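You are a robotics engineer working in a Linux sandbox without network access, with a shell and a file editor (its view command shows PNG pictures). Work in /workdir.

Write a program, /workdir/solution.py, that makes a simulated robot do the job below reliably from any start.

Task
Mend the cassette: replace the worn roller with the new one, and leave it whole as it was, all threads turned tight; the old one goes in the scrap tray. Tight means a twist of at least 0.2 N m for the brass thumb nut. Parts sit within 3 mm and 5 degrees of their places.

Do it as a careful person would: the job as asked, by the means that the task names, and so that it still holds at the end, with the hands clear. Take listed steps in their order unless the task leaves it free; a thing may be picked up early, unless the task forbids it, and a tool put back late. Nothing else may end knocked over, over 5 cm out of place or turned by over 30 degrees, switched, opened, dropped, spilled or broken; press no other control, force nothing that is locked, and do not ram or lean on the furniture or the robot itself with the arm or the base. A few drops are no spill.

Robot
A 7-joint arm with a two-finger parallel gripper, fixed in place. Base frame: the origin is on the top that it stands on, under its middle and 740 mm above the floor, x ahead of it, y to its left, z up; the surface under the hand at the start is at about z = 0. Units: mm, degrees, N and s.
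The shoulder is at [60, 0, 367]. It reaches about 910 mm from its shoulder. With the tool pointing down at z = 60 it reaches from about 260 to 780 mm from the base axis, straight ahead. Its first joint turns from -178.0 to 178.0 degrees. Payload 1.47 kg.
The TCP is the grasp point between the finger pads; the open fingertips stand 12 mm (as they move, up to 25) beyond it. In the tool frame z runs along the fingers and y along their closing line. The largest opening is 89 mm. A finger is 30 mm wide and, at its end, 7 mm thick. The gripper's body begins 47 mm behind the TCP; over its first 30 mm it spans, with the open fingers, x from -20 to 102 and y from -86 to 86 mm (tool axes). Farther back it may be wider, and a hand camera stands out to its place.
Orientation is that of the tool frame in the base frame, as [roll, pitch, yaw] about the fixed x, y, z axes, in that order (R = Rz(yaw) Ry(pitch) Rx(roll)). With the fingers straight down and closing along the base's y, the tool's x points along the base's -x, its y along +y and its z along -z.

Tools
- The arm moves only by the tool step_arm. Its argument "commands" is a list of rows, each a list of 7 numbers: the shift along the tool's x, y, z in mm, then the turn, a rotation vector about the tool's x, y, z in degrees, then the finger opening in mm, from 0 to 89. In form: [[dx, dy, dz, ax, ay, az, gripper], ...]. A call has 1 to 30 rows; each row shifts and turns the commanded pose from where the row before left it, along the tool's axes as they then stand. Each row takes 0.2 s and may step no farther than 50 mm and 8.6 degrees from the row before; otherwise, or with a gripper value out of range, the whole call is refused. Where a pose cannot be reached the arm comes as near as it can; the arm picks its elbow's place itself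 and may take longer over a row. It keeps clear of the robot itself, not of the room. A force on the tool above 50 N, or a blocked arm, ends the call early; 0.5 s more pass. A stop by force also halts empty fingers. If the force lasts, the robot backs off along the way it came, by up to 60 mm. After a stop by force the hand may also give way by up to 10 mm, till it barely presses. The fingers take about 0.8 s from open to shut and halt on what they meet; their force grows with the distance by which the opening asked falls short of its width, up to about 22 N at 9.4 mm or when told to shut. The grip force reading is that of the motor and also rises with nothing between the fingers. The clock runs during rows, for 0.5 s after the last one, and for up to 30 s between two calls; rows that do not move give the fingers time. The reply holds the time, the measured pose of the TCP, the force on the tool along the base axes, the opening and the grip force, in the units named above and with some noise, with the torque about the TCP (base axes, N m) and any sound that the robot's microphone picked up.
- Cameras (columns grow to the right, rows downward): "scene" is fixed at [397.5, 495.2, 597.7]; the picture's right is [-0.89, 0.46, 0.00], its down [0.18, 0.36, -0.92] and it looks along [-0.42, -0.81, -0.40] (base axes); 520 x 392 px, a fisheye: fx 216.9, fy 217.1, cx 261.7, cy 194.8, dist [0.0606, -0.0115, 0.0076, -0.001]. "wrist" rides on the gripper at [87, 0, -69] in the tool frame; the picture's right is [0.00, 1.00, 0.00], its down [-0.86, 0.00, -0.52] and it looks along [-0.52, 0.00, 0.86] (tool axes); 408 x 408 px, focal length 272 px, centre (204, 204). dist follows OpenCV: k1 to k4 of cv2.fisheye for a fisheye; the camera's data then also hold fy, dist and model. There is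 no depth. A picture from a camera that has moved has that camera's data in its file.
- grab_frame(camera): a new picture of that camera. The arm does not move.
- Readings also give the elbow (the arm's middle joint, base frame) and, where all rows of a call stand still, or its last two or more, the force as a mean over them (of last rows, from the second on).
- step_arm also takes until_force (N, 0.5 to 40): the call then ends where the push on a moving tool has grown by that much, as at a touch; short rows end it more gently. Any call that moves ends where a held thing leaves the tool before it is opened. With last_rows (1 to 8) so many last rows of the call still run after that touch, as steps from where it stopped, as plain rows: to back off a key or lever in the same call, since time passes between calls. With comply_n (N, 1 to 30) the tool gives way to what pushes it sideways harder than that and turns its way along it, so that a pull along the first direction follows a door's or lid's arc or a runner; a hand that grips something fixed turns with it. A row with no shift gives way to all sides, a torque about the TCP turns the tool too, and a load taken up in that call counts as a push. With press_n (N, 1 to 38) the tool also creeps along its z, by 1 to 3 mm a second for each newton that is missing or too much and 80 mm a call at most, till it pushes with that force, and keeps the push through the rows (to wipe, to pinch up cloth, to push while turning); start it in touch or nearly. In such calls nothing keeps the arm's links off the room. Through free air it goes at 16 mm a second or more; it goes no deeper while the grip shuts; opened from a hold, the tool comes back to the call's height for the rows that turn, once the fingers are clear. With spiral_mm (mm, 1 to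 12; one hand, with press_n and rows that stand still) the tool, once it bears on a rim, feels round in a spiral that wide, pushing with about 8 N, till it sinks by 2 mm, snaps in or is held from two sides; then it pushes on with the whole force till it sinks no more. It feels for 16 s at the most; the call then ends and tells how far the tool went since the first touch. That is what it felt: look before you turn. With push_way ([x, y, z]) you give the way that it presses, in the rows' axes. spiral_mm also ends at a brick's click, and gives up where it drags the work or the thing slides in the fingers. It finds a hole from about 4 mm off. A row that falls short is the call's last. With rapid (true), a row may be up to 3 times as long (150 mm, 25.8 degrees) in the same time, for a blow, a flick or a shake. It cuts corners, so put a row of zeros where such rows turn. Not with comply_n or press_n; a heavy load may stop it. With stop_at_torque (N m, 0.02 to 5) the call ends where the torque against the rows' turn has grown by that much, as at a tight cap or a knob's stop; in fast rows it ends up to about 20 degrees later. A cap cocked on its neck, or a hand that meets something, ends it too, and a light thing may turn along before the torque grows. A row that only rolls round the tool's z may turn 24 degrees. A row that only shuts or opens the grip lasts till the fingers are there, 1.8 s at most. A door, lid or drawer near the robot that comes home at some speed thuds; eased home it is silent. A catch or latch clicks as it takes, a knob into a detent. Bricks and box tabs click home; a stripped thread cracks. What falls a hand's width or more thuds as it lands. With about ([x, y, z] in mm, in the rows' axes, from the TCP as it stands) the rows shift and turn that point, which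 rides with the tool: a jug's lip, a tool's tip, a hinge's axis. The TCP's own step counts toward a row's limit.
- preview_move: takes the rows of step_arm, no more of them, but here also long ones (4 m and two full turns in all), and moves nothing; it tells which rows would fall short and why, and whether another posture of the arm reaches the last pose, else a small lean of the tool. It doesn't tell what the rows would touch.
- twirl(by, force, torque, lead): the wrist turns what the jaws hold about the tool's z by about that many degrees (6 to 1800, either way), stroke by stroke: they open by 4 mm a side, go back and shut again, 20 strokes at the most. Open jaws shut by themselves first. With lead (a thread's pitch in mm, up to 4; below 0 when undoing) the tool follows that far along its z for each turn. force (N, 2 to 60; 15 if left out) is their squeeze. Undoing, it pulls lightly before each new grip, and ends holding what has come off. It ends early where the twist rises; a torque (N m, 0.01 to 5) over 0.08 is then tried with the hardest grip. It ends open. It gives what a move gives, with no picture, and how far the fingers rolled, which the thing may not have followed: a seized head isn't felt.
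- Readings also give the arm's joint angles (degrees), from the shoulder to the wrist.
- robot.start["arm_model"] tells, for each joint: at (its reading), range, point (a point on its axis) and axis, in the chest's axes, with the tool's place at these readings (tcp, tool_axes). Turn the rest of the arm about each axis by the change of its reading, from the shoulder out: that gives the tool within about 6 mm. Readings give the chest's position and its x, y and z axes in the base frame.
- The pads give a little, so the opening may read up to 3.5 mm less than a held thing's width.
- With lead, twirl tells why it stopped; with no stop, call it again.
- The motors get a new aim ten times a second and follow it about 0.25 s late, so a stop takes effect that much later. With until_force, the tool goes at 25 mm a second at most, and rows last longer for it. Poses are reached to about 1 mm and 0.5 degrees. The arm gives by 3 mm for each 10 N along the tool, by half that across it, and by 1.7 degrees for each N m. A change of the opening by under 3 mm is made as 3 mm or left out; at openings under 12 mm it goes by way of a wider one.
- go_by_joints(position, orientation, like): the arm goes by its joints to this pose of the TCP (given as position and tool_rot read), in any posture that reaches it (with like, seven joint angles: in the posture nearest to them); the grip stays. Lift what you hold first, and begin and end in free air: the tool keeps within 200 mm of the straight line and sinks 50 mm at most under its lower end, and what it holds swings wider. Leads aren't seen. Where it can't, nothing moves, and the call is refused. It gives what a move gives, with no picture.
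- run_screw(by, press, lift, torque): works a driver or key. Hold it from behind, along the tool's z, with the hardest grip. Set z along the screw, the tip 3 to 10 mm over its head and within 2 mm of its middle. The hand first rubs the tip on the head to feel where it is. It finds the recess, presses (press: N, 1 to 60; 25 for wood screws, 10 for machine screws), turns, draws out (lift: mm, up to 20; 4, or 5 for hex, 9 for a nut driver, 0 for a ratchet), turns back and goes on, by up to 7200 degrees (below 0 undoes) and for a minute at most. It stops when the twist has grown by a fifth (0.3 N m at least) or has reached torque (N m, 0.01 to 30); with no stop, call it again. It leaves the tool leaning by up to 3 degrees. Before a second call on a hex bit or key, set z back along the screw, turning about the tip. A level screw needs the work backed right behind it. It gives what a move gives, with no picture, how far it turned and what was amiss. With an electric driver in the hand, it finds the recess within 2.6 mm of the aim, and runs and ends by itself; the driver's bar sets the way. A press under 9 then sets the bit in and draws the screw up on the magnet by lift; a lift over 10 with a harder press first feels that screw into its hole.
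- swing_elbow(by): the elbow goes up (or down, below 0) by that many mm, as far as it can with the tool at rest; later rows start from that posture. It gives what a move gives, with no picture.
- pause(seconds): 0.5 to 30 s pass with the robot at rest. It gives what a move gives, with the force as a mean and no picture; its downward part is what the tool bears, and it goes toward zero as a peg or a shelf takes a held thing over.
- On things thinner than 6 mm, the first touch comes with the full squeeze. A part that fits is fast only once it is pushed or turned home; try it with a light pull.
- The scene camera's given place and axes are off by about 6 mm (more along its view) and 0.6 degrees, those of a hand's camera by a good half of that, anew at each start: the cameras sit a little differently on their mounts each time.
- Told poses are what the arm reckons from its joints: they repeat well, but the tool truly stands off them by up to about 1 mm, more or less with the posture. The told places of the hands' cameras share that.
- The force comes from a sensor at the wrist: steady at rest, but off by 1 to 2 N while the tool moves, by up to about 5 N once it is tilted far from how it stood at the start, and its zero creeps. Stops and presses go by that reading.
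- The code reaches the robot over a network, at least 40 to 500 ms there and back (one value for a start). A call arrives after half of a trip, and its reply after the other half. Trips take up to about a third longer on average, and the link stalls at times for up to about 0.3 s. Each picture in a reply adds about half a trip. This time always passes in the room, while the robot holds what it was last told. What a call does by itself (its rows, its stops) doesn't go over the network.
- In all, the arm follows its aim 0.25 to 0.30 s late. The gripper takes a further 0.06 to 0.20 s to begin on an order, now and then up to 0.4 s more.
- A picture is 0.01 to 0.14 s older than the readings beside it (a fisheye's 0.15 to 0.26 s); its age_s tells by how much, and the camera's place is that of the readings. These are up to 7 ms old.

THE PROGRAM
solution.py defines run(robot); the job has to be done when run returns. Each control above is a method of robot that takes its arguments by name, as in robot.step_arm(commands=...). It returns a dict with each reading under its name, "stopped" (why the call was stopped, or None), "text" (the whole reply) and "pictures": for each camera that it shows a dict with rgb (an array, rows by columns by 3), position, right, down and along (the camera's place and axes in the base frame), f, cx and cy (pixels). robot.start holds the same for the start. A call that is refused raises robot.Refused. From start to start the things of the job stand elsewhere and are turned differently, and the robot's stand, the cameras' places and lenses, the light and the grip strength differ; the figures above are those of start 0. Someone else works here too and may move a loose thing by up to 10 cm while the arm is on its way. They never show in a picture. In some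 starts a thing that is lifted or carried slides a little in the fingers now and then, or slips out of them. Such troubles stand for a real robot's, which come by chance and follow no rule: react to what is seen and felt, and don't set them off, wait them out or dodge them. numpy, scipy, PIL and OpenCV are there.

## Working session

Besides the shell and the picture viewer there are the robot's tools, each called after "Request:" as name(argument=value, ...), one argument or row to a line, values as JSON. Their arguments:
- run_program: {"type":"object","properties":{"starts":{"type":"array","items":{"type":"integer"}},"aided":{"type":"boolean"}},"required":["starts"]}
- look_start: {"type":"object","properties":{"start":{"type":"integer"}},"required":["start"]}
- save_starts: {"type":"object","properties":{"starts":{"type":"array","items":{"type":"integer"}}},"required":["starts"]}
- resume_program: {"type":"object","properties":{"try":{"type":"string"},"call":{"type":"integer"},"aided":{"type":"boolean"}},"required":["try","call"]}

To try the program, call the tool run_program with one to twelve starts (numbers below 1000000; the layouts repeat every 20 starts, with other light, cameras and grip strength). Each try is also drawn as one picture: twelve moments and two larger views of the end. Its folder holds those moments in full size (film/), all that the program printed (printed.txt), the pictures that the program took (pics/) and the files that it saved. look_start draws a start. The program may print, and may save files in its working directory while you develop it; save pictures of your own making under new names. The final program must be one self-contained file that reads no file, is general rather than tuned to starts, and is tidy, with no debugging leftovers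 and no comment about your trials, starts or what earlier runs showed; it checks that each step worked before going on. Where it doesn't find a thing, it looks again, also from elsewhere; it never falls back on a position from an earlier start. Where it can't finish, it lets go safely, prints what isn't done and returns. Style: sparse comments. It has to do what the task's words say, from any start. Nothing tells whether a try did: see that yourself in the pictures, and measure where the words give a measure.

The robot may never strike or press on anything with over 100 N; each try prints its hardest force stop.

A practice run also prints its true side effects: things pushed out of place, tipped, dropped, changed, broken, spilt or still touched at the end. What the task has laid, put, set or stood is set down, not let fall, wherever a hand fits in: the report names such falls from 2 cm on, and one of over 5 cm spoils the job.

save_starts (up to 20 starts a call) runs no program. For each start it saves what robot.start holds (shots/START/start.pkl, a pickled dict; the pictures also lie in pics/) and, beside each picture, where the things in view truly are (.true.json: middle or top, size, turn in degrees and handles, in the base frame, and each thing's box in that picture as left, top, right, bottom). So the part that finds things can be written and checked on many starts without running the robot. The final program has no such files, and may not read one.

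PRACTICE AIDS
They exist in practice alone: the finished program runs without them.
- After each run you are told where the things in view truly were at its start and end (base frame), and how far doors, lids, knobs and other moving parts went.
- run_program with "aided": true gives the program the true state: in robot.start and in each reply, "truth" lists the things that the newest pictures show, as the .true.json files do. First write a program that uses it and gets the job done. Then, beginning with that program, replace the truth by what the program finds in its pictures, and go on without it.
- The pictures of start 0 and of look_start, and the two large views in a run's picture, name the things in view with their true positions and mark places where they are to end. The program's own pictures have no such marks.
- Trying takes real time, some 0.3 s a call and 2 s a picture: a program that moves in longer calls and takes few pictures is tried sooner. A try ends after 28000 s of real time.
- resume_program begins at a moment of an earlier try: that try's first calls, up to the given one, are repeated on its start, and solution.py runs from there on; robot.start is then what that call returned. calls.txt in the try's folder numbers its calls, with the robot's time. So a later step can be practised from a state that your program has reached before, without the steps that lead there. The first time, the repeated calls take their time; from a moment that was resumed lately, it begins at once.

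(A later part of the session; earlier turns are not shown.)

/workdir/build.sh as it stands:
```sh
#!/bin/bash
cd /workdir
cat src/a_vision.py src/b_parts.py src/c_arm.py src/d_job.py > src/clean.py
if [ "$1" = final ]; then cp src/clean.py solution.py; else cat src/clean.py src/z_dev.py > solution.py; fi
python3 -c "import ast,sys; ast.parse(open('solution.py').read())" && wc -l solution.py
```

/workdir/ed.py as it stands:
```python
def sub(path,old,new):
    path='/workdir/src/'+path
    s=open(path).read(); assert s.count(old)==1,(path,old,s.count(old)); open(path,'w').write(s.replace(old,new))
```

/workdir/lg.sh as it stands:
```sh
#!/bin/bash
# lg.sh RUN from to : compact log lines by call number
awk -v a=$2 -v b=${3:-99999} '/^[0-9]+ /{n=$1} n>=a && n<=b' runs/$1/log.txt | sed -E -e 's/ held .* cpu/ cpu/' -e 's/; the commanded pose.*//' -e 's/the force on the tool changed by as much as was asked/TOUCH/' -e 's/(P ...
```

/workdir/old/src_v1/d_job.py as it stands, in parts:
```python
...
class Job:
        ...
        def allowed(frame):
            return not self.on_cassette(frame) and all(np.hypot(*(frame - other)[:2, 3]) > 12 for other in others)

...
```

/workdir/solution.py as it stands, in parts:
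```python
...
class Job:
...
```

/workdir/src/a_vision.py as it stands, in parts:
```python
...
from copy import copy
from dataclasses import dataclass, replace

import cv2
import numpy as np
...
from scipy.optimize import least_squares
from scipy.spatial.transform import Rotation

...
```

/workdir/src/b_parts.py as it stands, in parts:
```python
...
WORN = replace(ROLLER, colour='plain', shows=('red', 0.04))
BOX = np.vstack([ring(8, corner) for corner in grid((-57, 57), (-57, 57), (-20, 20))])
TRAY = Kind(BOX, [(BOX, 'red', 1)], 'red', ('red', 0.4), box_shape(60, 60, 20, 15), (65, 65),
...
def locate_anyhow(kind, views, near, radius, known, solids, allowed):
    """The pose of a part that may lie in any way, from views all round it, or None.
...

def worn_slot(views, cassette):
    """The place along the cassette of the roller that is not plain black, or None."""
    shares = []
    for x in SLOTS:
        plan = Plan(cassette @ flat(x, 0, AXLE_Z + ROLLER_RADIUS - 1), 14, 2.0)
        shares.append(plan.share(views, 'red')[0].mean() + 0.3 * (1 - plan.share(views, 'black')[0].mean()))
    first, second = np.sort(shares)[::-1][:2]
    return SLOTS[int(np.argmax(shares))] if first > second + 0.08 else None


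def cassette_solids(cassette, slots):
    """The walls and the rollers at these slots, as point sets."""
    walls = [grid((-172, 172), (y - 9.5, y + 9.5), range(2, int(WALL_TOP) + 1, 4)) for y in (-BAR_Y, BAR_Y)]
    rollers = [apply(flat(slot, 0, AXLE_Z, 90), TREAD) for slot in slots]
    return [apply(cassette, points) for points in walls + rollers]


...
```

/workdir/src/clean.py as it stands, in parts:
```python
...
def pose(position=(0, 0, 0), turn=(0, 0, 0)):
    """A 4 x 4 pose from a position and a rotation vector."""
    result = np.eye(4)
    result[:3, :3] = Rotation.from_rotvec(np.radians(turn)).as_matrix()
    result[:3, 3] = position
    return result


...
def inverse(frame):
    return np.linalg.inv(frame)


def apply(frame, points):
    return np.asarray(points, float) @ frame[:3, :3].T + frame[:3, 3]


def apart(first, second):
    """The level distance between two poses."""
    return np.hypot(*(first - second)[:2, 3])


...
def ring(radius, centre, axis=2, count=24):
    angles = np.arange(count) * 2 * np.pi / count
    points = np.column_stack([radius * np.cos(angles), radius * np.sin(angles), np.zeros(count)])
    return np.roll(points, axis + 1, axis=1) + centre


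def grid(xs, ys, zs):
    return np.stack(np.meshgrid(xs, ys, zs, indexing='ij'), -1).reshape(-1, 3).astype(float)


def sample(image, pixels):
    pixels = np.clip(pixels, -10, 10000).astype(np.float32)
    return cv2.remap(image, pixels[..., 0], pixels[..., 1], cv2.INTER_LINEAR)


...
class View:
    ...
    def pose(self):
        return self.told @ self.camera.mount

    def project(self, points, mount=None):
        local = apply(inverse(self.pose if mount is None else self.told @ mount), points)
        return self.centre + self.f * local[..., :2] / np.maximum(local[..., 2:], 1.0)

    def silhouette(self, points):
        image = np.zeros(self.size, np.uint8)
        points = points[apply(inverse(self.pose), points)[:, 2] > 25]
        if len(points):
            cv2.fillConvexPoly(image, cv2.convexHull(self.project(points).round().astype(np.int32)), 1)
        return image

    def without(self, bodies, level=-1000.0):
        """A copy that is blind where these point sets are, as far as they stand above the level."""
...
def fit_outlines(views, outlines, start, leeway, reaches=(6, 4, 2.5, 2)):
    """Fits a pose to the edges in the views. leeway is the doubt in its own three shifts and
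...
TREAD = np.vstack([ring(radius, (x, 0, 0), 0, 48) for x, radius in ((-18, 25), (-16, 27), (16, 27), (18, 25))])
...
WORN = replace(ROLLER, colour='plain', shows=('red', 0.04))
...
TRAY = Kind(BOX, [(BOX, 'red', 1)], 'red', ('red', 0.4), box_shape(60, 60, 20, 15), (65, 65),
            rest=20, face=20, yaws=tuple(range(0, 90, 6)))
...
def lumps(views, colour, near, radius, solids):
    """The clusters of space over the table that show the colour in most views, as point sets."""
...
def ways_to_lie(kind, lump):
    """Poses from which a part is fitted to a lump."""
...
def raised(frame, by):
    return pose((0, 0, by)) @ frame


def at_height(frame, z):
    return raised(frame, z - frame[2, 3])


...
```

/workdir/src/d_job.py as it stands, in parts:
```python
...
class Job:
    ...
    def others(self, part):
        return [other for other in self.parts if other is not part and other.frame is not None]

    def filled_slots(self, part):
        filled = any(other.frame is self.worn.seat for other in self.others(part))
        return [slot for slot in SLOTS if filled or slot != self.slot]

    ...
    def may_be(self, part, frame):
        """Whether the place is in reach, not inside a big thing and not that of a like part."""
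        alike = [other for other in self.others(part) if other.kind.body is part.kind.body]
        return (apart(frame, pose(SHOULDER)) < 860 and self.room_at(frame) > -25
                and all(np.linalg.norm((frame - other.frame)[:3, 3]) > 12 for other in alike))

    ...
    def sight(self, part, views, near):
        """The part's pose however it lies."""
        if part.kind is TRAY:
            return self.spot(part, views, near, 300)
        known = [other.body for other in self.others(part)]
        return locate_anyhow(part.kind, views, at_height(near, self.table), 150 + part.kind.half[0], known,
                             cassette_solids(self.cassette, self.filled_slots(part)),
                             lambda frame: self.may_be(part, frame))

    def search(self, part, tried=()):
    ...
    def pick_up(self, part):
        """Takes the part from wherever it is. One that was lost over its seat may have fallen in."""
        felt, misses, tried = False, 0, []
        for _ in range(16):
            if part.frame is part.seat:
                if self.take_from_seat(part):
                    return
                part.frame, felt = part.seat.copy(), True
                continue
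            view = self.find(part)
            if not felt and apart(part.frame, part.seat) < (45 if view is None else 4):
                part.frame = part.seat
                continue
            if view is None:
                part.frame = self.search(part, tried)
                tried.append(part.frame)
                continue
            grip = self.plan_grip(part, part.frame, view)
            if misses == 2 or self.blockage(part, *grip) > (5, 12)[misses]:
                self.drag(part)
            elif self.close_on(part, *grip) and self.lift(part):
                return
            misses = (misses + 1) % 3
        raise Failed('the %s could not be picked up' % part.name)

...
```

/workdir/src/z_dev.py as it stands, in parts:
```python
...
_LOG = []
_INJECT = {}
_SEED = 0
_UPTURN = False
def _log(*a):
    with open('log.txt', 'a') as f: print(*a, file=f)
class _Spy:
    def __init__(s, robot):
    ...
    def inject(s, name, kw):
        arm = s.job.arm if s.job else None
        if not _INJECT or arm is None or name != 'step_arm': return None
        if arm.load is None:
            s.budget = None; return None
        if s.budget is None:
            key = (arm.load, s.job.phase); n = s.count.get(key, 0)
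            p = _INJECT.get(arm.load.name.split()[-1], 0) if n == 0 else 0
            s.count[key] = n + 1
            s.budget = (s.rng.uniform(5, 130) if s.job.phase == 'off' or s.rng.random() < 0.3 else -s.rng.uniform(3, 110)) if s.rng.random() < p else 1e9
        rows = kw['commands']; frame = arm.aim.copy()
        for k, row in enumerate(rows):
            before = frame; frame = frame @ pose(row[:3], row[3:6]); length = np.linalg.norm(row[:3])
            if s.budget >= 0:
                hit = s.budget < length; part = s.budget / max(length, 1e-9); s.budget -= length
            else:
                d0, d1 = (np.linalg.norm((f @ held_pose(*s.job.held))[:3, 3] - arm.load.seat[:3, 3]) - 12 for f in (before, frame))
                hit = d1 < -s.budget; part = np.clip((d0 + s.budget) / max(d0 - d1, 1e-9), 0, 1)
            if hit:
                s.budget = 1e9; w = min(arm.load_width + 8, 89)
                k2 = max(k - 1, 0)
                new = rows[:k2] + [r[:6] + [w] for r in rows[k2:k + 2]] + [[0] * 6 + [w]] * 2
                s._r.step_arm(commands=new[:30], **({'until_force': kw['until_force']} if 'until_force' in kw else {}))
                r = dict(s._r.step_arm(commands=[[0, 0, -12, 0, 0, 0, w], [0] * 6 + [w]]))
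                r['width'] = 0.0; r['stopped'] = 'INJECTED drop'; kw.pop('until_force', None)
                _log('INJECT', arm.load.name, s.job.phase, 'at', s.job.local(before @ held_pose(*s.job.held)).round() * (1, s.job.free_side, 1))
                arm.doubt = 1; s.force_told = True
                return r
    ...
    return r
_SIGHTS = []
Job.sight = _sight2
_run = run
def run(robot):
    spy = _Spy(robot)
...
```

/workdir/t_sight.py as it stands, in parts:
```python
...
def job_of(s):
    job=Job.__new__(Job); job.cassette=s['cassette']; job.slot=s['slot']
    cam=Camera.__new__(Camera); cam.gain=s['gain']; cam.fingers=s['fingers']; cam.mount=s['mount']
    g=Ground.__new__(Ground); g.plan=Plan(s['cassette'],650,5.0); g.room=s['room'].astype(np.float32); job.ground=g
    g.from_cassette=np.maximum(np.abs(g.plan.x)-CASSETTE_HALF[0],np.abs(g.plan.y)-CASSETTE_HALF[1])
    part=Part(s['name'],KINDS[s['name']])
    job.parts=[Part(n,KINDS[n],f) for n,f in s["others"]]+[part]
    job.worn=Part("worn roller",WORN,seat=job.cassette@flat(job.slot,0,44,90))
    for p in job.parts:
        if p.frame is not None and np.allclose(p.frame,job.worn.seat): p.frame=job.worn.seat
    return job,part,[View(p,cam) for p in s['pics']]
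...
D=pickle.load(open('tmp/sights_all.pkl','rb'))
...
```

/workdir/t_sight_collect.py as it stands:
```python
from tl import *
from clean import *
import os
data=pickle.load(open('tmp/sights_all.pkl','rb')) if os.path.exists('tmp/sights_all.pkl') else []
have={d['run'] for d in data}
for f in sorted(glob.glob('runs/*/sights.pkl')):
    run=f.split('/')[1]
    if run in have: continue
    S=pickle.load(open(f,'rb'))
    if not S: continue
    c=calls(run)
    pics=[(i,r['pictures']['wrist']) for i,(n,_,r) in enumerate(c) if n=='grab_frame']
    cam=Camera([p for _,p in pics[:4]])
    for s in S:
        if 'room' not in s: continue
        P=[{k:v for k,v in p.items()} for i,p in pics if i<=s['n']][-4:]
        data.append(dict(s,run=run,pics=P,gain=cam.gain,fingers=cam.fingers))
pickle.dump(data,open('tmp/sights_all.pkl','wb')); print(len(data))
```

```bash
cd /workdir && python3 t_sight_collect.py && python3 - <<'E'
from t_sight import *
for k,s in enumerate(D):
    if 'roller' in s['name'] and s['run'].startswith('028') : 
        if k==0 or D[k-1]['run']!=s['run'] or D[k-1]['name']!=s['name']: print(k,s['run'],s['name'],s['n'],s['truth'][:1])
E
for s in 239 222; do ./lg.sh 028_start$s 180 | grep -v "look_around\|roll_to" | cut -c1-200 | head -40; done
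```

```text
318
220 028_start218 worn roller 221 [{'name': 'worn roller', 'centre': [401.0, 160.0, 27.0], 'size': [54.0, 68.0, 54.0], 'yaw': -6.0, 'tilt': 149, 'foot_top_z': [-10.0, 64.0]}]
249 028_start221 new roller 230 [{'name': 'roller', 'centre': [280.0, 380.0, 44.0], 'size': [54.0, 68.0, 54.0], 'yaw': -90.0, 'tilt': 90, 'foot_top_z': [17.0, 71.0]}]
250 028_start222 worn roller 183 [{'name': 'worn roller', 'centre': [397.0, 141.0, 44.0], 'size': [54.0, 68.0, 54.0], 'yaw': -135.0, 'tilt': 0, 'foot_top_z': [17.0, 71.0]}]
269 028_start230 worn roller 248 [{'name': 'worn roller', 'centre': [419.0, 294.0, 77.0], 'size': [54.0, 68.0, 54.0], 'yaw': -1.0, 'tilt': 5, 'foot_top_z': [47.0, 107.0]}]
287 028_start234 worn roller 213 [{'name': 'worn roller', 'centre': [471.0, 280.0, 44.0], 'size': [54.0, 68.0, 54.0], 'yaw': 0.0, 'tilt': 67, 'foot_top_z': [9.0, 79.0]}]
288 028_start234 new roller 263 [{'name': 'roller', 'centre': [470.0, 279.0, 44.0], 'size': [54.0, 68.0, 54.0], 'yaw': 0.0, 'tilt': 0, 'foot_top_z': [17.0, 71.0]}]
292 028_start238 worn roller 223 [{'name': 'worn roller', 'centre': [431.0, 281.0, 66.0], 'size': [54.0, 68.0, 54.0], 'yaw': -17.0, 'tilt': 64, 'foot_top_z': [16.0, 116.0]}]
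306 028_start239 worn roller 196 [{'name': 'worn roller', 'centre': [231.0, -470.0, 44.0], 'size': [54.0, 68.0, 54.0], 'yaw': -90.0, 'tilt': 14, 'foot_top_z': [11.0, 77.0]}]
180 t393 grip<look_from<find<tray_is_filled<scrap 1 [182.5, -470.4, 122.9] [-180.0, 0.3, 0.2] F [0.33, 0.18, 0.01] M -0.01 w 88.8 0.1 j [-116, 30, 40, 123, -32, 37, -52] 
181 t394 go<travel<look_from<find<tray_is_filled<scrap 3 [182.5, -470.4, 220.1] [179.9, 0.3, 0.2] F [0.3, 0.1, 0.3] M 0.0 w 88.8 0.1 j [-124, 17, 51, 121, -18, 49, -62] 
182 t396 go<untwist<travel<look_from<find<tray_is_filled<scrap 5 [181.1, -470.4, 419.4] [179.8, -0.1, 0.2] F [0.1, 0.2, -0.3] M 0.0 w 88.8 0.1 j [-130, 1, 55, 100, -1, 78, -74] 
183 t399 untwist<travel<look_from<find<tray_is_filled<scrap 0 [180.8, -470.7, 419.4] [179.8, -0.2, 0.1] F [0.4, 0.4, 0.1] M 0.0 w 88.8 0.0 j [-107, 1, 32, 100, 0, 78, -75] 
184 t403 go<travel<look_from<find<tray_is_filled<scrap 10 [205.7, -110.6, 220.0] [179.8, -0.1, 0.1] F [0.6, 0.0, 0.2] M 0.01 w 88.8 0.0 j [-17, -65, -24, 177, -24, 67, -18] 
185 PIC look_from<find<tray_is_filled<scrap
  ## spot (tray) -> <[ 206.9 -111.    20.4] y0.0> cpu 0.0
  ## tray_is_filled () -> False cpu 0.1
  ## sight (worn roller) -> None cpu 1.6
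SIGHT 196 worn roller truth [([-59.0, -1.0, 44.0], 180, 14)] err None
  ## spot (worn roller) -> None cpu 0.2
  ## sight (worn roller) -> None cpu 0.9
SIGHT 208 worn roller truth [([-59.0, -1.0, 44.0], 180, 14)] err None
  ## spot (worn roller) -> None cpu 0.2
  ## sight (worn roller) -> None cpu 0.5
SIGHT 218 worn roller truth [([-59.0, -1.0, 44.0], 180, 14)] err None
  ## spot (worn roller) -> None cpu 0.3
  ## sight (worn roller) -> None cpu 1.0
SIGHT 227 worn roller truth [([-59.0, -1.0, 44.0], 180, 14)] err None
  ## spot (worn roller) -> None cpu 0.1
  ## sight (worn roller) -> None cpu 0.9
SIGHT 237 worn roller truth [([-59.0, -1.0, 44.0], 180, 14)] err None
  ## spot (worn roller) -> None cpu 0.2
  ## sight (worn roller) -> None cpu 1.2
SIGHT 247 worn roller truth [([-59.0, -1.0, 44.0], 180, 14)] err None
  ## spot (worn roller) -> None cpu 0.1
  ## sight (worn roller) -> None cpu 0.5
SIGHT 257 worn roller truth [([-59.0, -1.0, 44.0], 180, 14)] err None
  ## spot (worn roller) -> None cpu 0.2
  ## sight (worn roller) -> None cpu 0.7
SIGHT 267 worn roller truth [([-59.0, -1.0, 44.0], 180, 14)] err None
  ## spot (worn roller) -> None cpu 0.1
  ## sight (worn roller) -> None cpu 0.3
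SIGHT 277 worn roller truth [([-59.0, -1.0, 44.0], 180, 14)] err None
  ## spot (worn roller) -> None cpu 0.2
  ## sight (worn roller) -> None cpu 0.5
SIGHT 287 worn roller truth [([-59.0, -1.0, 44.0], 180, 14)] err None
  ## spot (worn roller) -> None cpu 0.0
  ## sight (worn roller) -> None cpu 0.9
SIGHT 297 worn roller truth [([-59.0, -1.0, 44.0], 180, 14)] err None
  ## sight (worn roller) -> None cpu 1.7
SIGHT 183 worn roller truth [([-59.0, -1.0, 44.0], -180, 0)] err None
  ## spot (worn roller) -> None cpu 0.1
  ## sight (worn roller) -> None cpu 1.0
SIGHT 193 worn roller truth [([-59.0, -1.0, 44.0], -180, 0)] err None
  ## spot (worn roller) -> None cpu 0.1
  ## sight (worn roller) -> None cpu 0.8
SIGHT 204 worn roller truth [([-59.0, -1.0, 44.0], -180, 0)] err None
  ## spot (worn roller) -> None cpu 0.1
  ## sight (worn roller) -> None cpu 0.6
SIGHT 213 worn roller truth [([-59.0, -1.0, 44.0], -180, 0)] err None
  ## spot (worn roller) -> None cpu 0.1
  ## sight (worn roller) -> None cpu 0.8
SIGHT 222 worn roller truth [([-59.0, -1.0, 44.0], -180, 0)] err None
  ## spot (worn roller) -> None cpu 0.1
  ## sight (worn roller) -> None cpu 0.7
SIGHT 232 worn roller truth [([-59.0, -1.0, 44.0], -180, 0)] err None
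  ## spot (worn roller) -> None cpu 0.1
  ## sight (worn roller) -> None cpu 1.0
SIGHT 242 worn roller truth [([-59.0, -1.0, 44.0], -180, 0)] err None
  ## spot (worn roller) -> None cpu 0.0
  ## sight (worn roller) -> None cpu 0.6
SIGHT 252 worn roller truth [([-59.0, -1.0, 44.0], -180, 0)] err None
  ## spot (worn roller) -> None cpu 0.0
  ## sight (worn roller) -> None cpu 0.9
SIGHT 263 worn roller truth [([-59.0, -1.0, 44.0], -180, 0)] err None
  ## spot (worn roller) -> None cpu 0.1
  ## sight (worn roller) -> None cpu 0.4
SIGHT 273 worn roller truth [([-59.0, -1.0, 44.0], -180, 0)] err None
  ## spot (worn roller) -> None cpu 0.0
  ## sight (worn roller) -> None cpu 0.3
SIGHT 282 worn roller truth [([-59.0, -1.0, 44.0], -180, 0)] err None
  ## spot (worn roller) -> None cpu 0.1
  ## sight (worn roller) -> None cpu 0.7
SIGHT 293 worn roller truth [([-59.0, -1.0, 44.0], -180, 0)] err None
  ## spot (worn roller) -> None cpu 0.1
  ## sight (worn roller) -> None cpu 0.9
SIGHT 305 worn roller truth [([-59.0, -1.0, 44.0], -180, 0)] err None
  ## spot (worn roller) -> None cpu 0.0
  ## sight (worn roller) -> None cpu 0.5
```

```bash
cd /workdir && cat > t_wv.py <<'E'
from t_sight import *
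rows=[]
for k in map(int,sys.argv[2:]):
    s=D[k]; job,part,views=job_of(s); c=s['truth'][0]['centre']; row=[]
    for p,v in zip(s['pics'],views):
        q=v.project(np.array(c,float)); h=60
        im=cv2.getRectSubPix(np.ascontiguousarray(p['rgb'][...,::-1]),(2*h,2*h),tuple(map(float,q)))
        m=cv2.getRectSubPix((v.mask[sys.argv[1]]*200+v.mask['seen']*55).astype(np.uint8),(2*h,2*h),tuple(map(float,q)))
        row+= [im, np.dstack([m]*3)]
    rows.append(np.hstack(row))
cv2.imwrite('tmp/m.png',cv2.resize(np.vstack(rows),None,fx=1.6,fy=1.6,interpolation=cv2.INTER_CUBIC))
E
python3 t_wv.py red 220 250 269 287 292 306 249
```

```text
(no output)
```

View /workdir/tmp/m.png

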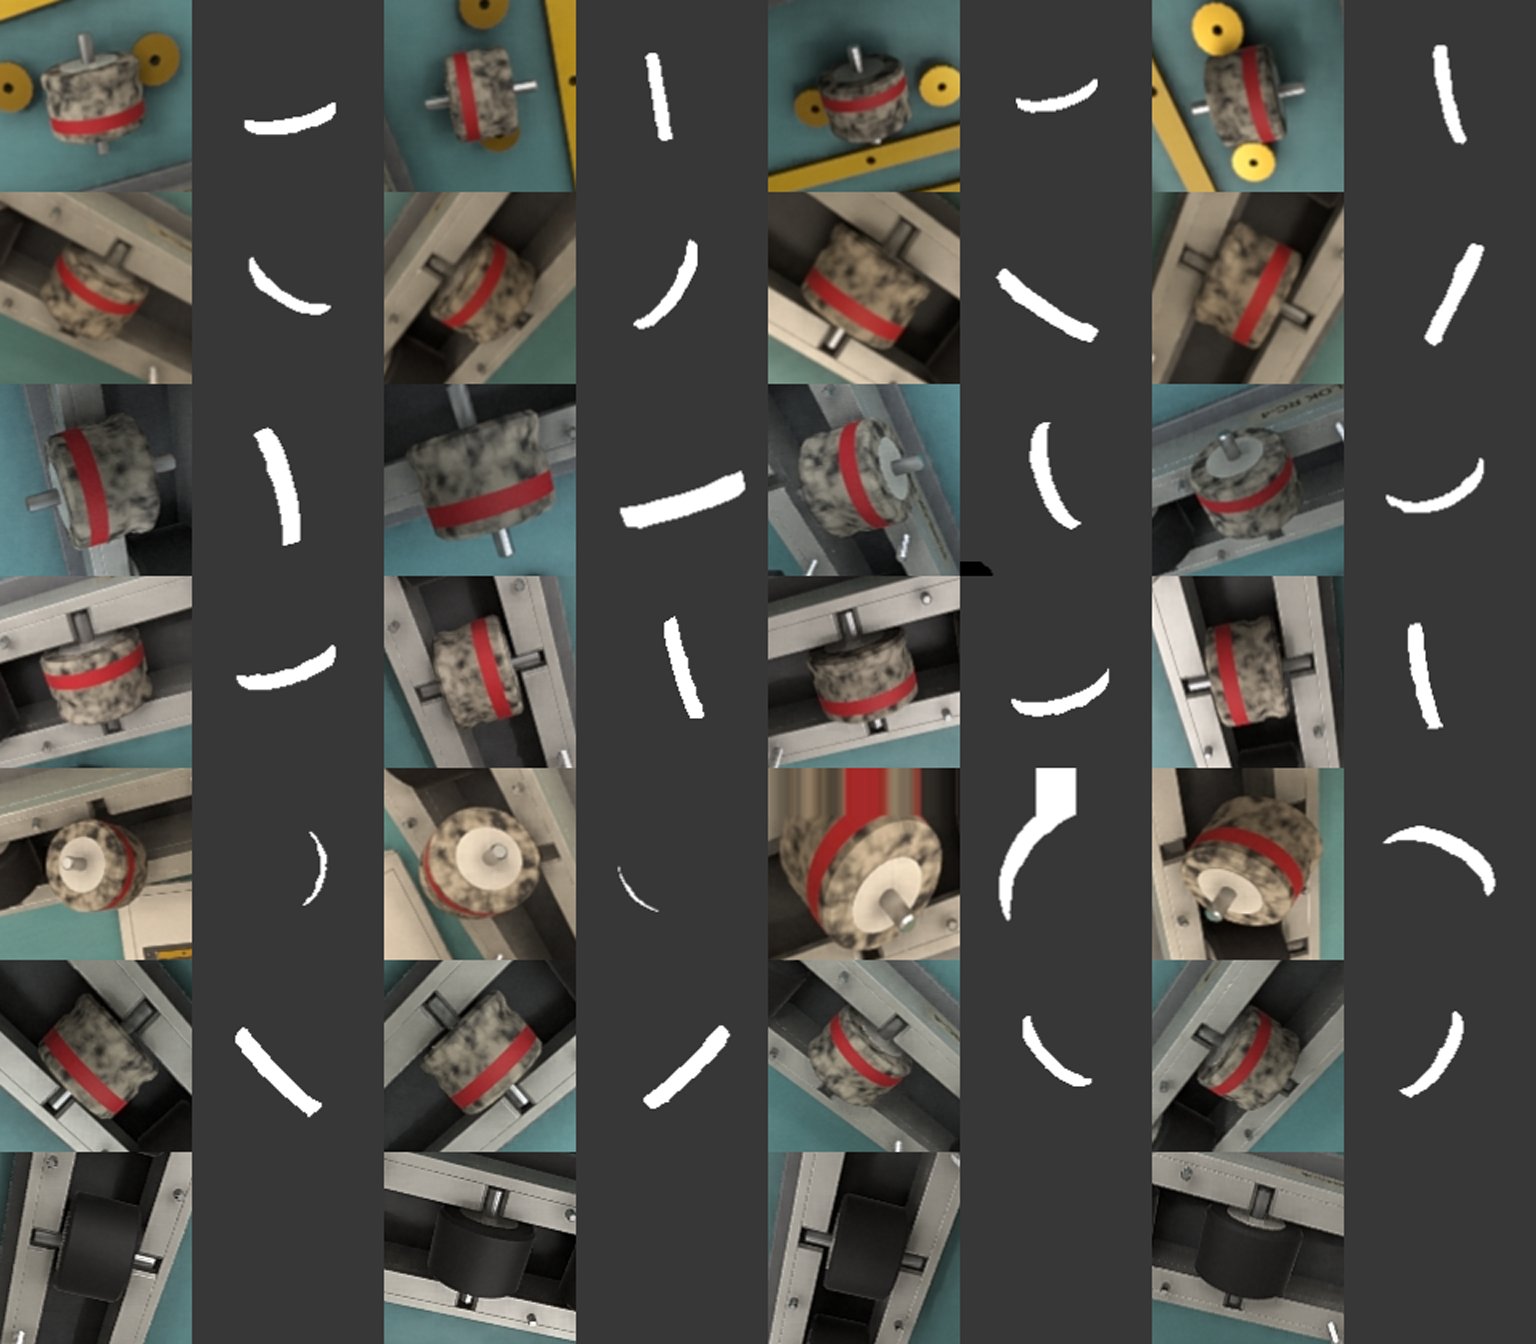

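```bash
cd /workdir && cat > t_band.py <<'E'
from t_sight import *
from scipy.spatial.distance import cdist
BAND = ring(27.3, 0, 0, 120)
def locate_worn(views, near, radius, known, allowed):
    views = [view.without(known) for view in views]
    for view in views:
        view.mask['by red'] = cv2.dilate(view.mask['red'], np.ones((21, 21)))

    def arc(view, frame):
        points = apply(frame, BAND)
        sight = view.pose[:3, 3] - points
        facing = ((points - frame[:3, 3]) * sight).sum(axis=1) / np.linalg.norm(sight, axis=1)
        return np.column_stack([view.project(points), np.minimum(facing, 0)])

    def misses(change, start):
        frame = start @ pose(change[:3], (0, *change[3:]))
        return np.concatenate([cdist(pixels, arc(view, frame)).min(axis=1) for view, pixels in zip(views, reds)])

    found = []
    for lump in lumps(views, 'by red', near, radius, []):
        middle = lump.mean(axis=0)
        if not allowed(pose(middle)): continue
        reds = []
        for view in views:
            rows, columns = np.nonzero(view.mask['red'] * view.silhouette(middle + grid(*[(-38, 38)] * 3)))
            reds.append(np.column_stack([columns, rows, 0 * rows])[::len(rows) // 60 + 1])
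        starts = sorted((raised(start,-12) for start in ways_to_lie(WORN, lump)), key=lambda start: misses(np.zeros(5), start).mean())
        for start in starts[:5]:
            fit = least_squares(misses, np.zeros(5), args=(start,), loss='soft_l1', f_scale=4, max_nfev=25)
            frame = start @ pose(fit.x[:3], (0, *fit.x[3:]))
            hits, seen = (sum(sample(view.mask[key], arc(view, frame)[None, arc(view, frame)[:, 2] == 0, :2]).sum() for view in views if (arc(view, frame)[:, 2] == 0).any()) for key in ('red', 'seen'))
            found.append((hits / max(seen, 40), (fit.fun < 7).mean(), frame, len(fit.fun)))
    return max(found, key=lambda f: f[0] * f[1], default=None), views
def one(k):
    s=D[k]; job,part,views=job_of(s); t=time.process_time()
    r,views=locate_worn(views,at_height(s['near'],job.table),184,[o.body for o in job.others(part) if o.kind is TRAY],lambda f:job.may_be(part,f))
    t=time.process_time()-t
    T=s['truth'][0] if s['truth'] else None
    out='%d %s d=%s '%(k,s['run'][4:],T and round(apart(pose(T['centre']),s['near'])))
    if r is None: return out+'None'
    a,b,f,n=r
    out+='cov %.2f expl %.2f n %d axis %s'%(a,b,n,(inverse(job.cassette)@f)[:3,0])
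    if T: out+=' off %s'%apply(inverse(f),T['centre']).round(1)
    for sh in ('grey','light'):
        out+=' %s %s'%(sh,[round(float(fit_outlines(views,[(TREAD,sh,1)],f@pose((x,0,0)),np.zeros(6),(2.5,))[1][0]),2) for x in (-8,8)])
    return out+' cpu %.1f'%t
if __name__=='__main__':
    ks=[k for k,s in enumerate(D) if s['name']=='worn roller']
    with Pool(4) as p:
        for l in p.map(one,ks):
            if not l.endswith('None') or ('d=None' not in l and int(l.split('d=')[1].split()[0])<200): print(l)
E
python3 t_band.py
```

```text
220 start218 d=31 cov 0.90 expl 1.00 n 225 axis [0.1  0.99 0.03] off [-8.7  1.3  0.1] grey [0.57, 0.13] light [0.44, 0.22] cpu 0.6
221 start218 d=31 cov 0.87 expl 1.00 n 216 axis [ 0.1   0.99 -0.01] off [-7.9  0.2 -0.8] grey [0.67, 0.16] light [0.51, 0.2] cpu 0.6
222 start218 d=73 cov 0.83 expl 1.00 n 221 axis [ 0.09  0.99 -0.04] off [-7.3 -0.4 -0.9] grey [0.41, 0.08] light [0.31, 0.1] cpu 0.6
223 start218 d=5 cov 0.88 expl 1.00 n 229 axis [ 0.08  1.   -0.02] off [-7.2  0.9 -0.8] grey [0.55, 0.16] light [0.48, 0.24] cpu 0.6
224 start218 d=5 cov 0.87 expl 1.00 n 217 axis [ 0.11  0.99 -0.04] off [-7.   0.3 -0.9] grey [0.51, 0.19] light [0.5, 0.21] cpu 0.7
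225 start218 d=73 cov 0.85 expl 1.00 n 216 axis [ 0.13  0.99 -0.07] off [-6.6  1.9 -0.9] grey [0.42, 0.19] light [0.43, 0.25] cpu 0.6
226 start218 d=127 cov 0.88 expl 1.00 n 220 axis [ 0.11  0.99 -0.  ] off [-8.1  0.5 -0.1] grey [0.62, 0.15] light [0.49, 0.22] cpu 0.6
227 start218 d=189 cov 0.83 expl 1.00 n 162 axis [0.14 0.99 0.  ] off [-8.7  1.6  0.3] grey [0.46, 0.16] light [0.41, 0.21] cpu 0.6
228 start218 d=216 cov 0.76 expl 1.00 n 99 axis [0.21 0.98 0.  ] off [-9.7 -2.4 -2.3] grey [0.29, 0.08] light [0.28, 0.23] cpu 0.5
234 start218 d=49 cov 0.86 expl 1.00 n 227 axis [ 0.12  0.99 -0.02] off [-7.5  1.  -0.4] grey [0.67, 0.18] light [0.5, 0.22] cpu 0.5
235 start218 d=49 cov 0.85 expl 1.00 n 219 axis [0.11 0.99 0.01] off [-8.4  1.2 -0.9] grey [0.62, 0.19] light [0.53, 0.21] cpu 0.6
236 start218 d=73 cov 0.86 expl 1.00 n 219 axis [ 0.09  1.   -0.02] off [-7.6 -0.2 -0.5] grey [0.48, 0.12] light [0.37, 0.19] cpu 0.6
237 start218 d=189 cov 0.83 expl 1.00 n 159 axis [0.1  1.   0.01] off [-8.1 -0.1 -1.4] grey [0.49, 0.12] light [0.41, 0.2] cpu 0.6
238 start218 d=127 cov 0.87 expl 1.00 n 230 axis [ 0.12  0.99 -0.02] off [-8.1  0.5 -0.8] grey [0.61, 0.14] light [0.46, 0.24] cpu 0.6
239 start218 d=216 cov 0.82 expl 1.00 n 107 axis [ 0.11  0.99 -0.01] off [-7.9  0.3 -0.1] grey [0.68, 0.19] light [0.34, 0.26] cpu 0.5
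250 start222 d=48 cov 0.98 expl 1.00 n 231 axis [-0.02  1.   -0.03] off [-7.   0.2 -0.7] grey [0.09, 0.08] light [0.48, 0.28] cpu 0.7
251 start222 d=48 cov 0.98 expl 1.00 n 222 axis [ 0.    1.   -0.02] off [-7.2 -0.8 -0.2] grey [0.11, 0.12] light [0.54, 0.27] cpu 0.7
252 start222 d=59 cov 0.99 expl 1.00 n 233 axis [0.01 1.   0.03] off [-8.5 -0.9  0.5] grey [0.11, 0.1] light [0.55, 0.27] cpu 0.6
253 start222 d=191 cov 0.89 expl 1.00 n 151 axis [ 0.    1.   -0.05] off [-6.1 -1.   0.7] grey [0.07, 0.07] light [0.37, 0.4] cpu 0.5
254 start222 d=161 cov 0.98 expl 1.00 n 214 axis [ 0.02 -1.   -0.04] off [ 8.5  0.6 -0.1] grey [0.14, 0.1] light [0.3, 0.42] cpu 0.6
256 start222 d=241 cov 0.89 expl 1.00 n 94 axis [ 0.03 -1.   -0.01] off [7.8 0.3 0.5] grey [0.04, 0.05] light [0.25, 0.39] cpu 0.5
257 start222 d=279 cov 1.00 expl 1.00 n 97 axis [-0.01  1.   -0.02] off [-8.3  0.8 -4.2] grey [0.13, 0.06] light [0.27, 0.17] cpu 0.5
269 start230 d=59 cov 0.90 expl 1.00 n 228 axis [ 0.01 -1.    0.04] off [-7.2 -1.4  0.1] grey [0.26, 0.14] light [0.43, 0.18] cpu 0.6
270 start230 d=59 cov 0.87 expl 1.00 n 224 axis [ 0.   -1.    0.05] off [-7.6 -1.3 -0.9] grey [0.35, 0.14] light [0.5, 0.15] cpu 0.6
271 start230 d=155 cov 0.87 expl 1.00 n 155 axis [ 0.03  1.   -0.02] off [ 7.8  3.  -3. ] grey [0.13, 0.17] light [0.29, 0.36] cpu 0.5
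272 start230 d=68 cov 0.86 expl 1.00 n 222 axis [ 0.    1.   -0.05] off [7.1 2.6 0.3] grey [0.17, 0.4] light [0.16, 0.42] cpu 0.6
273 start230 d=217 cov 0.96 expl 1.00 n 152 axis [-0.04  1.    0.03] off [ 8.   0.6 -3.1] grey [0.06, 0.1] light [0.35, 0.36] cpu 0.6
274 start230 d=166 cov 0.88 expl 1.00 n 175 axis [ 0.    1.   -0.02] off [6.8 1.7 1.7] grey [0.15, 0.28] light [0.22, 0.44] cpu 0.6
287 start234 d=2 cov 0.99 expl 1.00 n 234 axis [ 0.01  1.   -0.02] off [ 7.7 -0.4 -1.1] grey [0.13, 0.11] light [0.31, 0.58] cpu 0.5
292 start238 d=97 cov 0.69 expl 1.00 n 204 axis [-0.28  0.72 -0.63] off [10.4  0.1 -0.1] grey [0.2, 0.13] light [0.22, 0.34] cpu 0.5
293 start238 d=97 cov 0.71 expl 1.00 n 213 axis [-0.42  0.71 -0.57] off [ 8.2 -3.  -0.7] grey [0.13, 0.14] light [0.29, 0.29] cpu 0.5
294 start238 d=195 cov 0.63 expl 1.00 n 157 axis [ 0.34 -0.63  0.7 ] off [-11.8   3.   -0.7] grey [0.06, 0.22] light [0.4, 0.28] cpu 0.5
295 start238 d=71 cov 0.88 expl 1.00 n 209 axis [-0.32  0.76 -0.56] off [ 8.   0.6 -1.4] grey [0.14, 0.13] light [0.26, 0.56] cpu 0.5
297 start238 d=149 cov 0.75 expl 1.00 n 141 axis [-0.43  0.68 -0.59] off [10.8 -2.3 -0.2] grey [0.22, 0.07] light [0.4, 0.41] cpu 0.6
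300 start238 d=233 cov 0.93 expl 1.00 n 89 axis [-0.35  0.69 -0.64] off [ 8.6 -1.4  4.5] grey [0.13, 0.15] light [0.21, 0.43] cpu 0.7
306 start239 d=49 cov 0.98 expl 1.00 n 231 axis [-0.01  1.    0.01] off [-8.1 -0.9 -1. ] grey [0.17, 0.11] light [0.66, 0.36] cpu 0.5
307 start239 d=49 cov 0.99 expl 1.00 n 218 axis [-0.02  1.   -0.02] off [-7.9 -2.1 -1.1] grey [0.17, 0.12] light [0.6, 0.37] cpu 0.5
308 start239 d=59 cov 1.00 expl 1.00 n 223 axis [ 0.   -1.   -0.01] off [ 8.1  1.9 -0.1] grey [0.14, 0.14] light [0.4, 0.59] cpu 0.6
309 start239 d=190 cov 0.93 expl 1.00 n 161 axis [-0.01  1.    0.03] off [-8.2 -1.9  0.2] grey [0.11, 0.13] light [0.45, 0.42] cpu 0.5
310 start239 d=161 cov 0.98 expl 1.00 n 212 axis [ 0.01 -1.   -0.02] off [8.4 1.7 0.5] grey [0.16, 0.15] light [0.36, 0.47] cpu 0.6
311 start239 d=242 cov 0.88 expl 1.00 n 143 axis [ 0.09 -1.   -0.02] off [10.1 -0.5 -0.5] grey [0.11, 0.07] light [0.33, 0.19] cpu 0.5
312 start239 d=241 cov 0.96 expl 1.00 n 101 axis [ 0.03 -1.   -0.  ] off [8.7 1.4 1.4] grey [0.18, 0.14] light [0.34, 0.45] cpu 0.5
313 start239 d=279 cov 0.07 expl 1.00 n 25 axis [ 0.49 -0.87  0.09] off [-293.  -134.2   37.2] grey [0.1, 0.13] light [0.14, 0.11] cpu 0.4
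```

```bash
cd /workdir && python3 - <<'E'
from ed import sub
sub('a_vision.py','''from scipy.spatial.transform''','''from scipy.spatial.distance import cdist
from scipy.spatial.transform''')
sub('b_parts.py','''BOX = np.vstack''','''BAND, BAND_SHIFT = ring(27.3, 0, 0, 120), 8.0
BOX = np.vstack''')
sub('b_parts.py','''def worn_slot(views''','''def fit_band(views, reds, start):
    """Fits the worn roller's band to the red pixels; gives how well the two match and its pose."""
    def moved(by):
        return start @ pose(by[:3], (0, *by[3:]))

    def arc(view, frame):
        """The band's pixels, with a third number that grows where it faces away."""
        points = apply(frame, BAND)
        sight = points - view.pose[:3, 3]
        away = ((points - frame[:3, 3]) * sight).sum(axis=1) / np.linalg.norm(sight, axis=1)
        return np.column_stack([view.project(points), np.maximum(away, 0)])

    def misses(by):
        return np.concatenate([cdist(red, arc(view, moved(by))).min(axis=1) for view, red in zip(views, reds)])

    fit = least_squares(misses, np.zeros(5), loss='soft_l1', f_scale=4, max_nfev=25)
    arcs = [arc(view, moved(fit.x))[None] for view in views]
    hits, seen = (sum((sample(view.mask[key], points) * (points[..., 2] == 0)).sum()
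                      for view, points in zip(views, arcs)) for key in ('red', 'seen'))
    return hits / max(seen, 80) * (fit.fun < 7).mean(), moved(fit.x)


def locate_worn(views, near, radius, tray, allowed):
    """The pose of the worn roller however it lies, or None. Its outline is ragged, so its band is sought."""
    views = [view.without([tray]) for view in views]
    for view in views:
        view.mask['by red'] = cv2.dilate(view.mask['red'], np.ones((21, 21)))
    fits = []
    for lump in lumps(views, 'by red', near, radius, []):
        box = lump.mean(axis=0) + grid((-38, 38), (-38, 38), (-38, 38))
        reds = [np.argwhere(np.atleast_3d(view.mask['red'] * view.silhouette(box)))[:, (1, 0, 2)] for view in views]
        reds = [red[::len(red) // 60 + 1] for red in reds]
        if sum(map(len, reds)) > 60:
            fits += [fit_band(views, reds, start) for start in ways_to_lie(WORN, lump - (0, 0, 12))]
    score, band = max((fit for fit in fits if allowed(fit[1])), key=lambda fit: fit[0], default=(0.0, None))
    if score < 0.45:
        return None
    outlines = [(TREAD, 'grey', 1), (TREAD, 'light', 1)]
    return max((band @ pose((shift, 0, 0)) for shift in (-BAND_SHIFT, BAND_SHIFT)),
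               key=lambda frame: fit_outlines(views, outlines, frame, np.zeros(6), (2.5,))[1].sum())


def worn_slot(views''')
sub('d_job.py','''        known = [other.body for other in self.others(part)]
        return locate_anyhow(part.kind, views, at_height(near, self.table), 150 + part.kind.half[0], known,
                             cassette_solids(self.cassette, self.filled_slots(part)),
                             lambda frame: self.may_be(part, frame))
''','''        near, radius, allowed = at_height(near, self.table), 150 + part.kind.half[0], partial(self.may_be, part)
        if part.kind is WORN:
            return locate_worn(views, near, radius, self.tray.body, allowed)
        return locate_anyhow(part.kind, views, near, radius, [other.body for other in self.others(part)],
                             cassette_solids(self.cassette, self.filled_slots(part)), allowed)
''')
sub('a_vision.py','''from dataclasses import dataclass, replace
''','''from dataclasses import dataclass, replace
from functools import partial
''')
sub('d_job.py','''(45 if view is None else 4)''','''(120 if view is None else 4)''')
E
./build.sh; sed -i "s/    for p in job.parts:/    job.tray=[p for p in job.parts if p.name=='tray'][0]\n    for p in job.parts:/" t_sight.py; python3 t_sight.py roller | grep -v "None$" | cut -c1-110 | awk 'NR%2==0' ; python3 t_sight.py "new roller"
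```

```text
1675 solution.py
213 ler [-167.   96.   26.] tilt 79 -> err [ 0.4 -0.9  0.6] tilt 0 FLAT cpu 1.6
221 ler [  41. -120.   26.] tilt 149 -> err [ 1.5 -0.5  0.8] tilt 1 FLAT cpu 1.0
223 ler [  41. -120.   26.] tilt 149 -> err [ 0.8 -0.9  0.8] tilt 1 FLAT cpu 1.0
225 ler [  41. -120.   26.] tilt 149 -> err [ 0.8 -1.2  0.8] tilt 3 FLAT cpu 1.0
227 ler [  41. -120.   26.] tilt 149 -> err [ 1.8  0.3 -0.4] tilt 0 FLAT cpu 1.0
234 ler [  41. -120.   26.] tilt 149 -> err [ 1.5 -1.   0.5] tilt 2 FLAT cpu 1.1
236 ler [  41. -120.   26.] tilt 149 -> err [-0.6  0.3  0.5] tilt 0 FLAT cpu 1.1
238 ler [  41. -120.   26.] tilt 149 -> err [0.5 0.  0.9] tilt 1 FLAT cpu 1.2
250 ler [-59.  -1.  44.] tilt 0 -> err [ 0.6 -0.8  0.8] tilt 2  cpu 1.2
252 ler [-59.  -1.  44.] tilt 0 -> err [-0.9 -0.3 -0.5] tilt 2  cpu 1.1
254 ler [-59.  -1.  44.] tilt 0 -> err [-0.4  0.4  0.1] tilt 2  cpu 1.0
257 ler [-59.  -1.  44.] tilt 0 -> err [0.4 0.9 3.9] tilt 1  cpu 0.9
270 ler [ 58. -36.  76.] tilt 5 -> err [1.2 0.4 0.9] tilt 3  cpu 1.2
272 ler [ 58. -36.  76.] tilt 5 -> err [ 2.   0.5 -0.5] tilt 3  cpu 1.3
274 ler [ 58. -36.  76.] tilt 5 -> err [ 1.4  1.1 -1.6] tilt 1  cpu 1.0
292 ler [71.  1. 65.] tilt 64 -> err [ 0.4 -1.2  1.1] tilt 38  cpu 1.1
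294 ler [71.  1. 65.] tilt 64 -> err [  4.5 -15.9  15.8] tilt 46  cpu 1.0
297 ler [71.  1. 65.] tilt 64 -> err [  5.9 -13.2  11.9] tilt 36  cpu 1.0
306 ler [-59.  -1.  44.] tilt 14 -> err [ 0.3 -0.9  0.6] tilt 1  cpu 1.4
308 ler [-59.  -1.  44.] tilt 14 -> err [-0.1 -1.8  0.1] tilt 1  cpu 1.4
310 ler [-59.  -1.  44.] tilt 14 -> err [-0.6 -1.8  0.1] tilt 1  cpu 1.0
312 ler [-59.  -1.  44.] tilt 14 -> err [-0.7 -1.5 -1.7] tilt 0  cpu 0.9
134 ler [146. 162.  26.] tilt 72 -> err [0.7 0.2 0.5] tilt 0 FLAT cpu 1.6
209 ler [224. 133.  26.] tilt 47 -> None
210 ler [224. 133.  26.] tilt 47 -> None
211 ler [224. 133.  26.] tilt 47 -> None
213 ler [-167.   96.   26.] tilt 79 -> err [ 0.4 -0.9  0.6] tilt 0 FLAT cpu 1.8
249 ler [-60.  -0.  44.] tilt 90 -> None
288 ler [60. -1. 43.] tilt 0 -> None
```

```bash
cd /workdir && python3 - <<'E'
from ed import sub
sub('z_dev.py','''_UPTURN = False
''','''_UPTURN = False
_TIMES = 1
_STEPS = 99
''')
sub('z_dev.py','''if n == 0 else 0''','''if n < _TIMES else 0''')
sub('z_dev.py','''_SIGHTS = []
''','''_SIGHTS = []
_steps = Job.steps
Job.steps = lambda self: _steps(self)[:_STEPS] + [('rest', lambda: self.twists.update({1: 0, 2: 0}))] * (_STEPS < 8)
''')
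E
./build.sh && sed -i "s/^_INJECT = {}/_INJECT = {'nut':0,'bar':0,'roller':1}/; s/^_TIMES = 1/_TIMES = 3/; s/^_STEPS = 99/_STEPS = 5/" solution.py; cat ev.sh
```

```text
1679 solution.py
#!/bin/bash
# ev.sh RUN... : events of runs
for r in "$@"; do echo "== $r"; awk '/^[0-9]+ /{n=$1} /left the tool|INJECT |## (sight|search|drag|turn_over|room_to)|## (attempt|insert|screw_on|unscrew|lower|close_on|lift).*(False|RAISED)|SIGHT|Traceback/{print n": "$0}' runs/$r/log.txt | sed -E -e 's/ cpu .*//' -e 's/ F \[.*held thing left.*/ LEFT/' | cut -c1-${W:-150}; done
```

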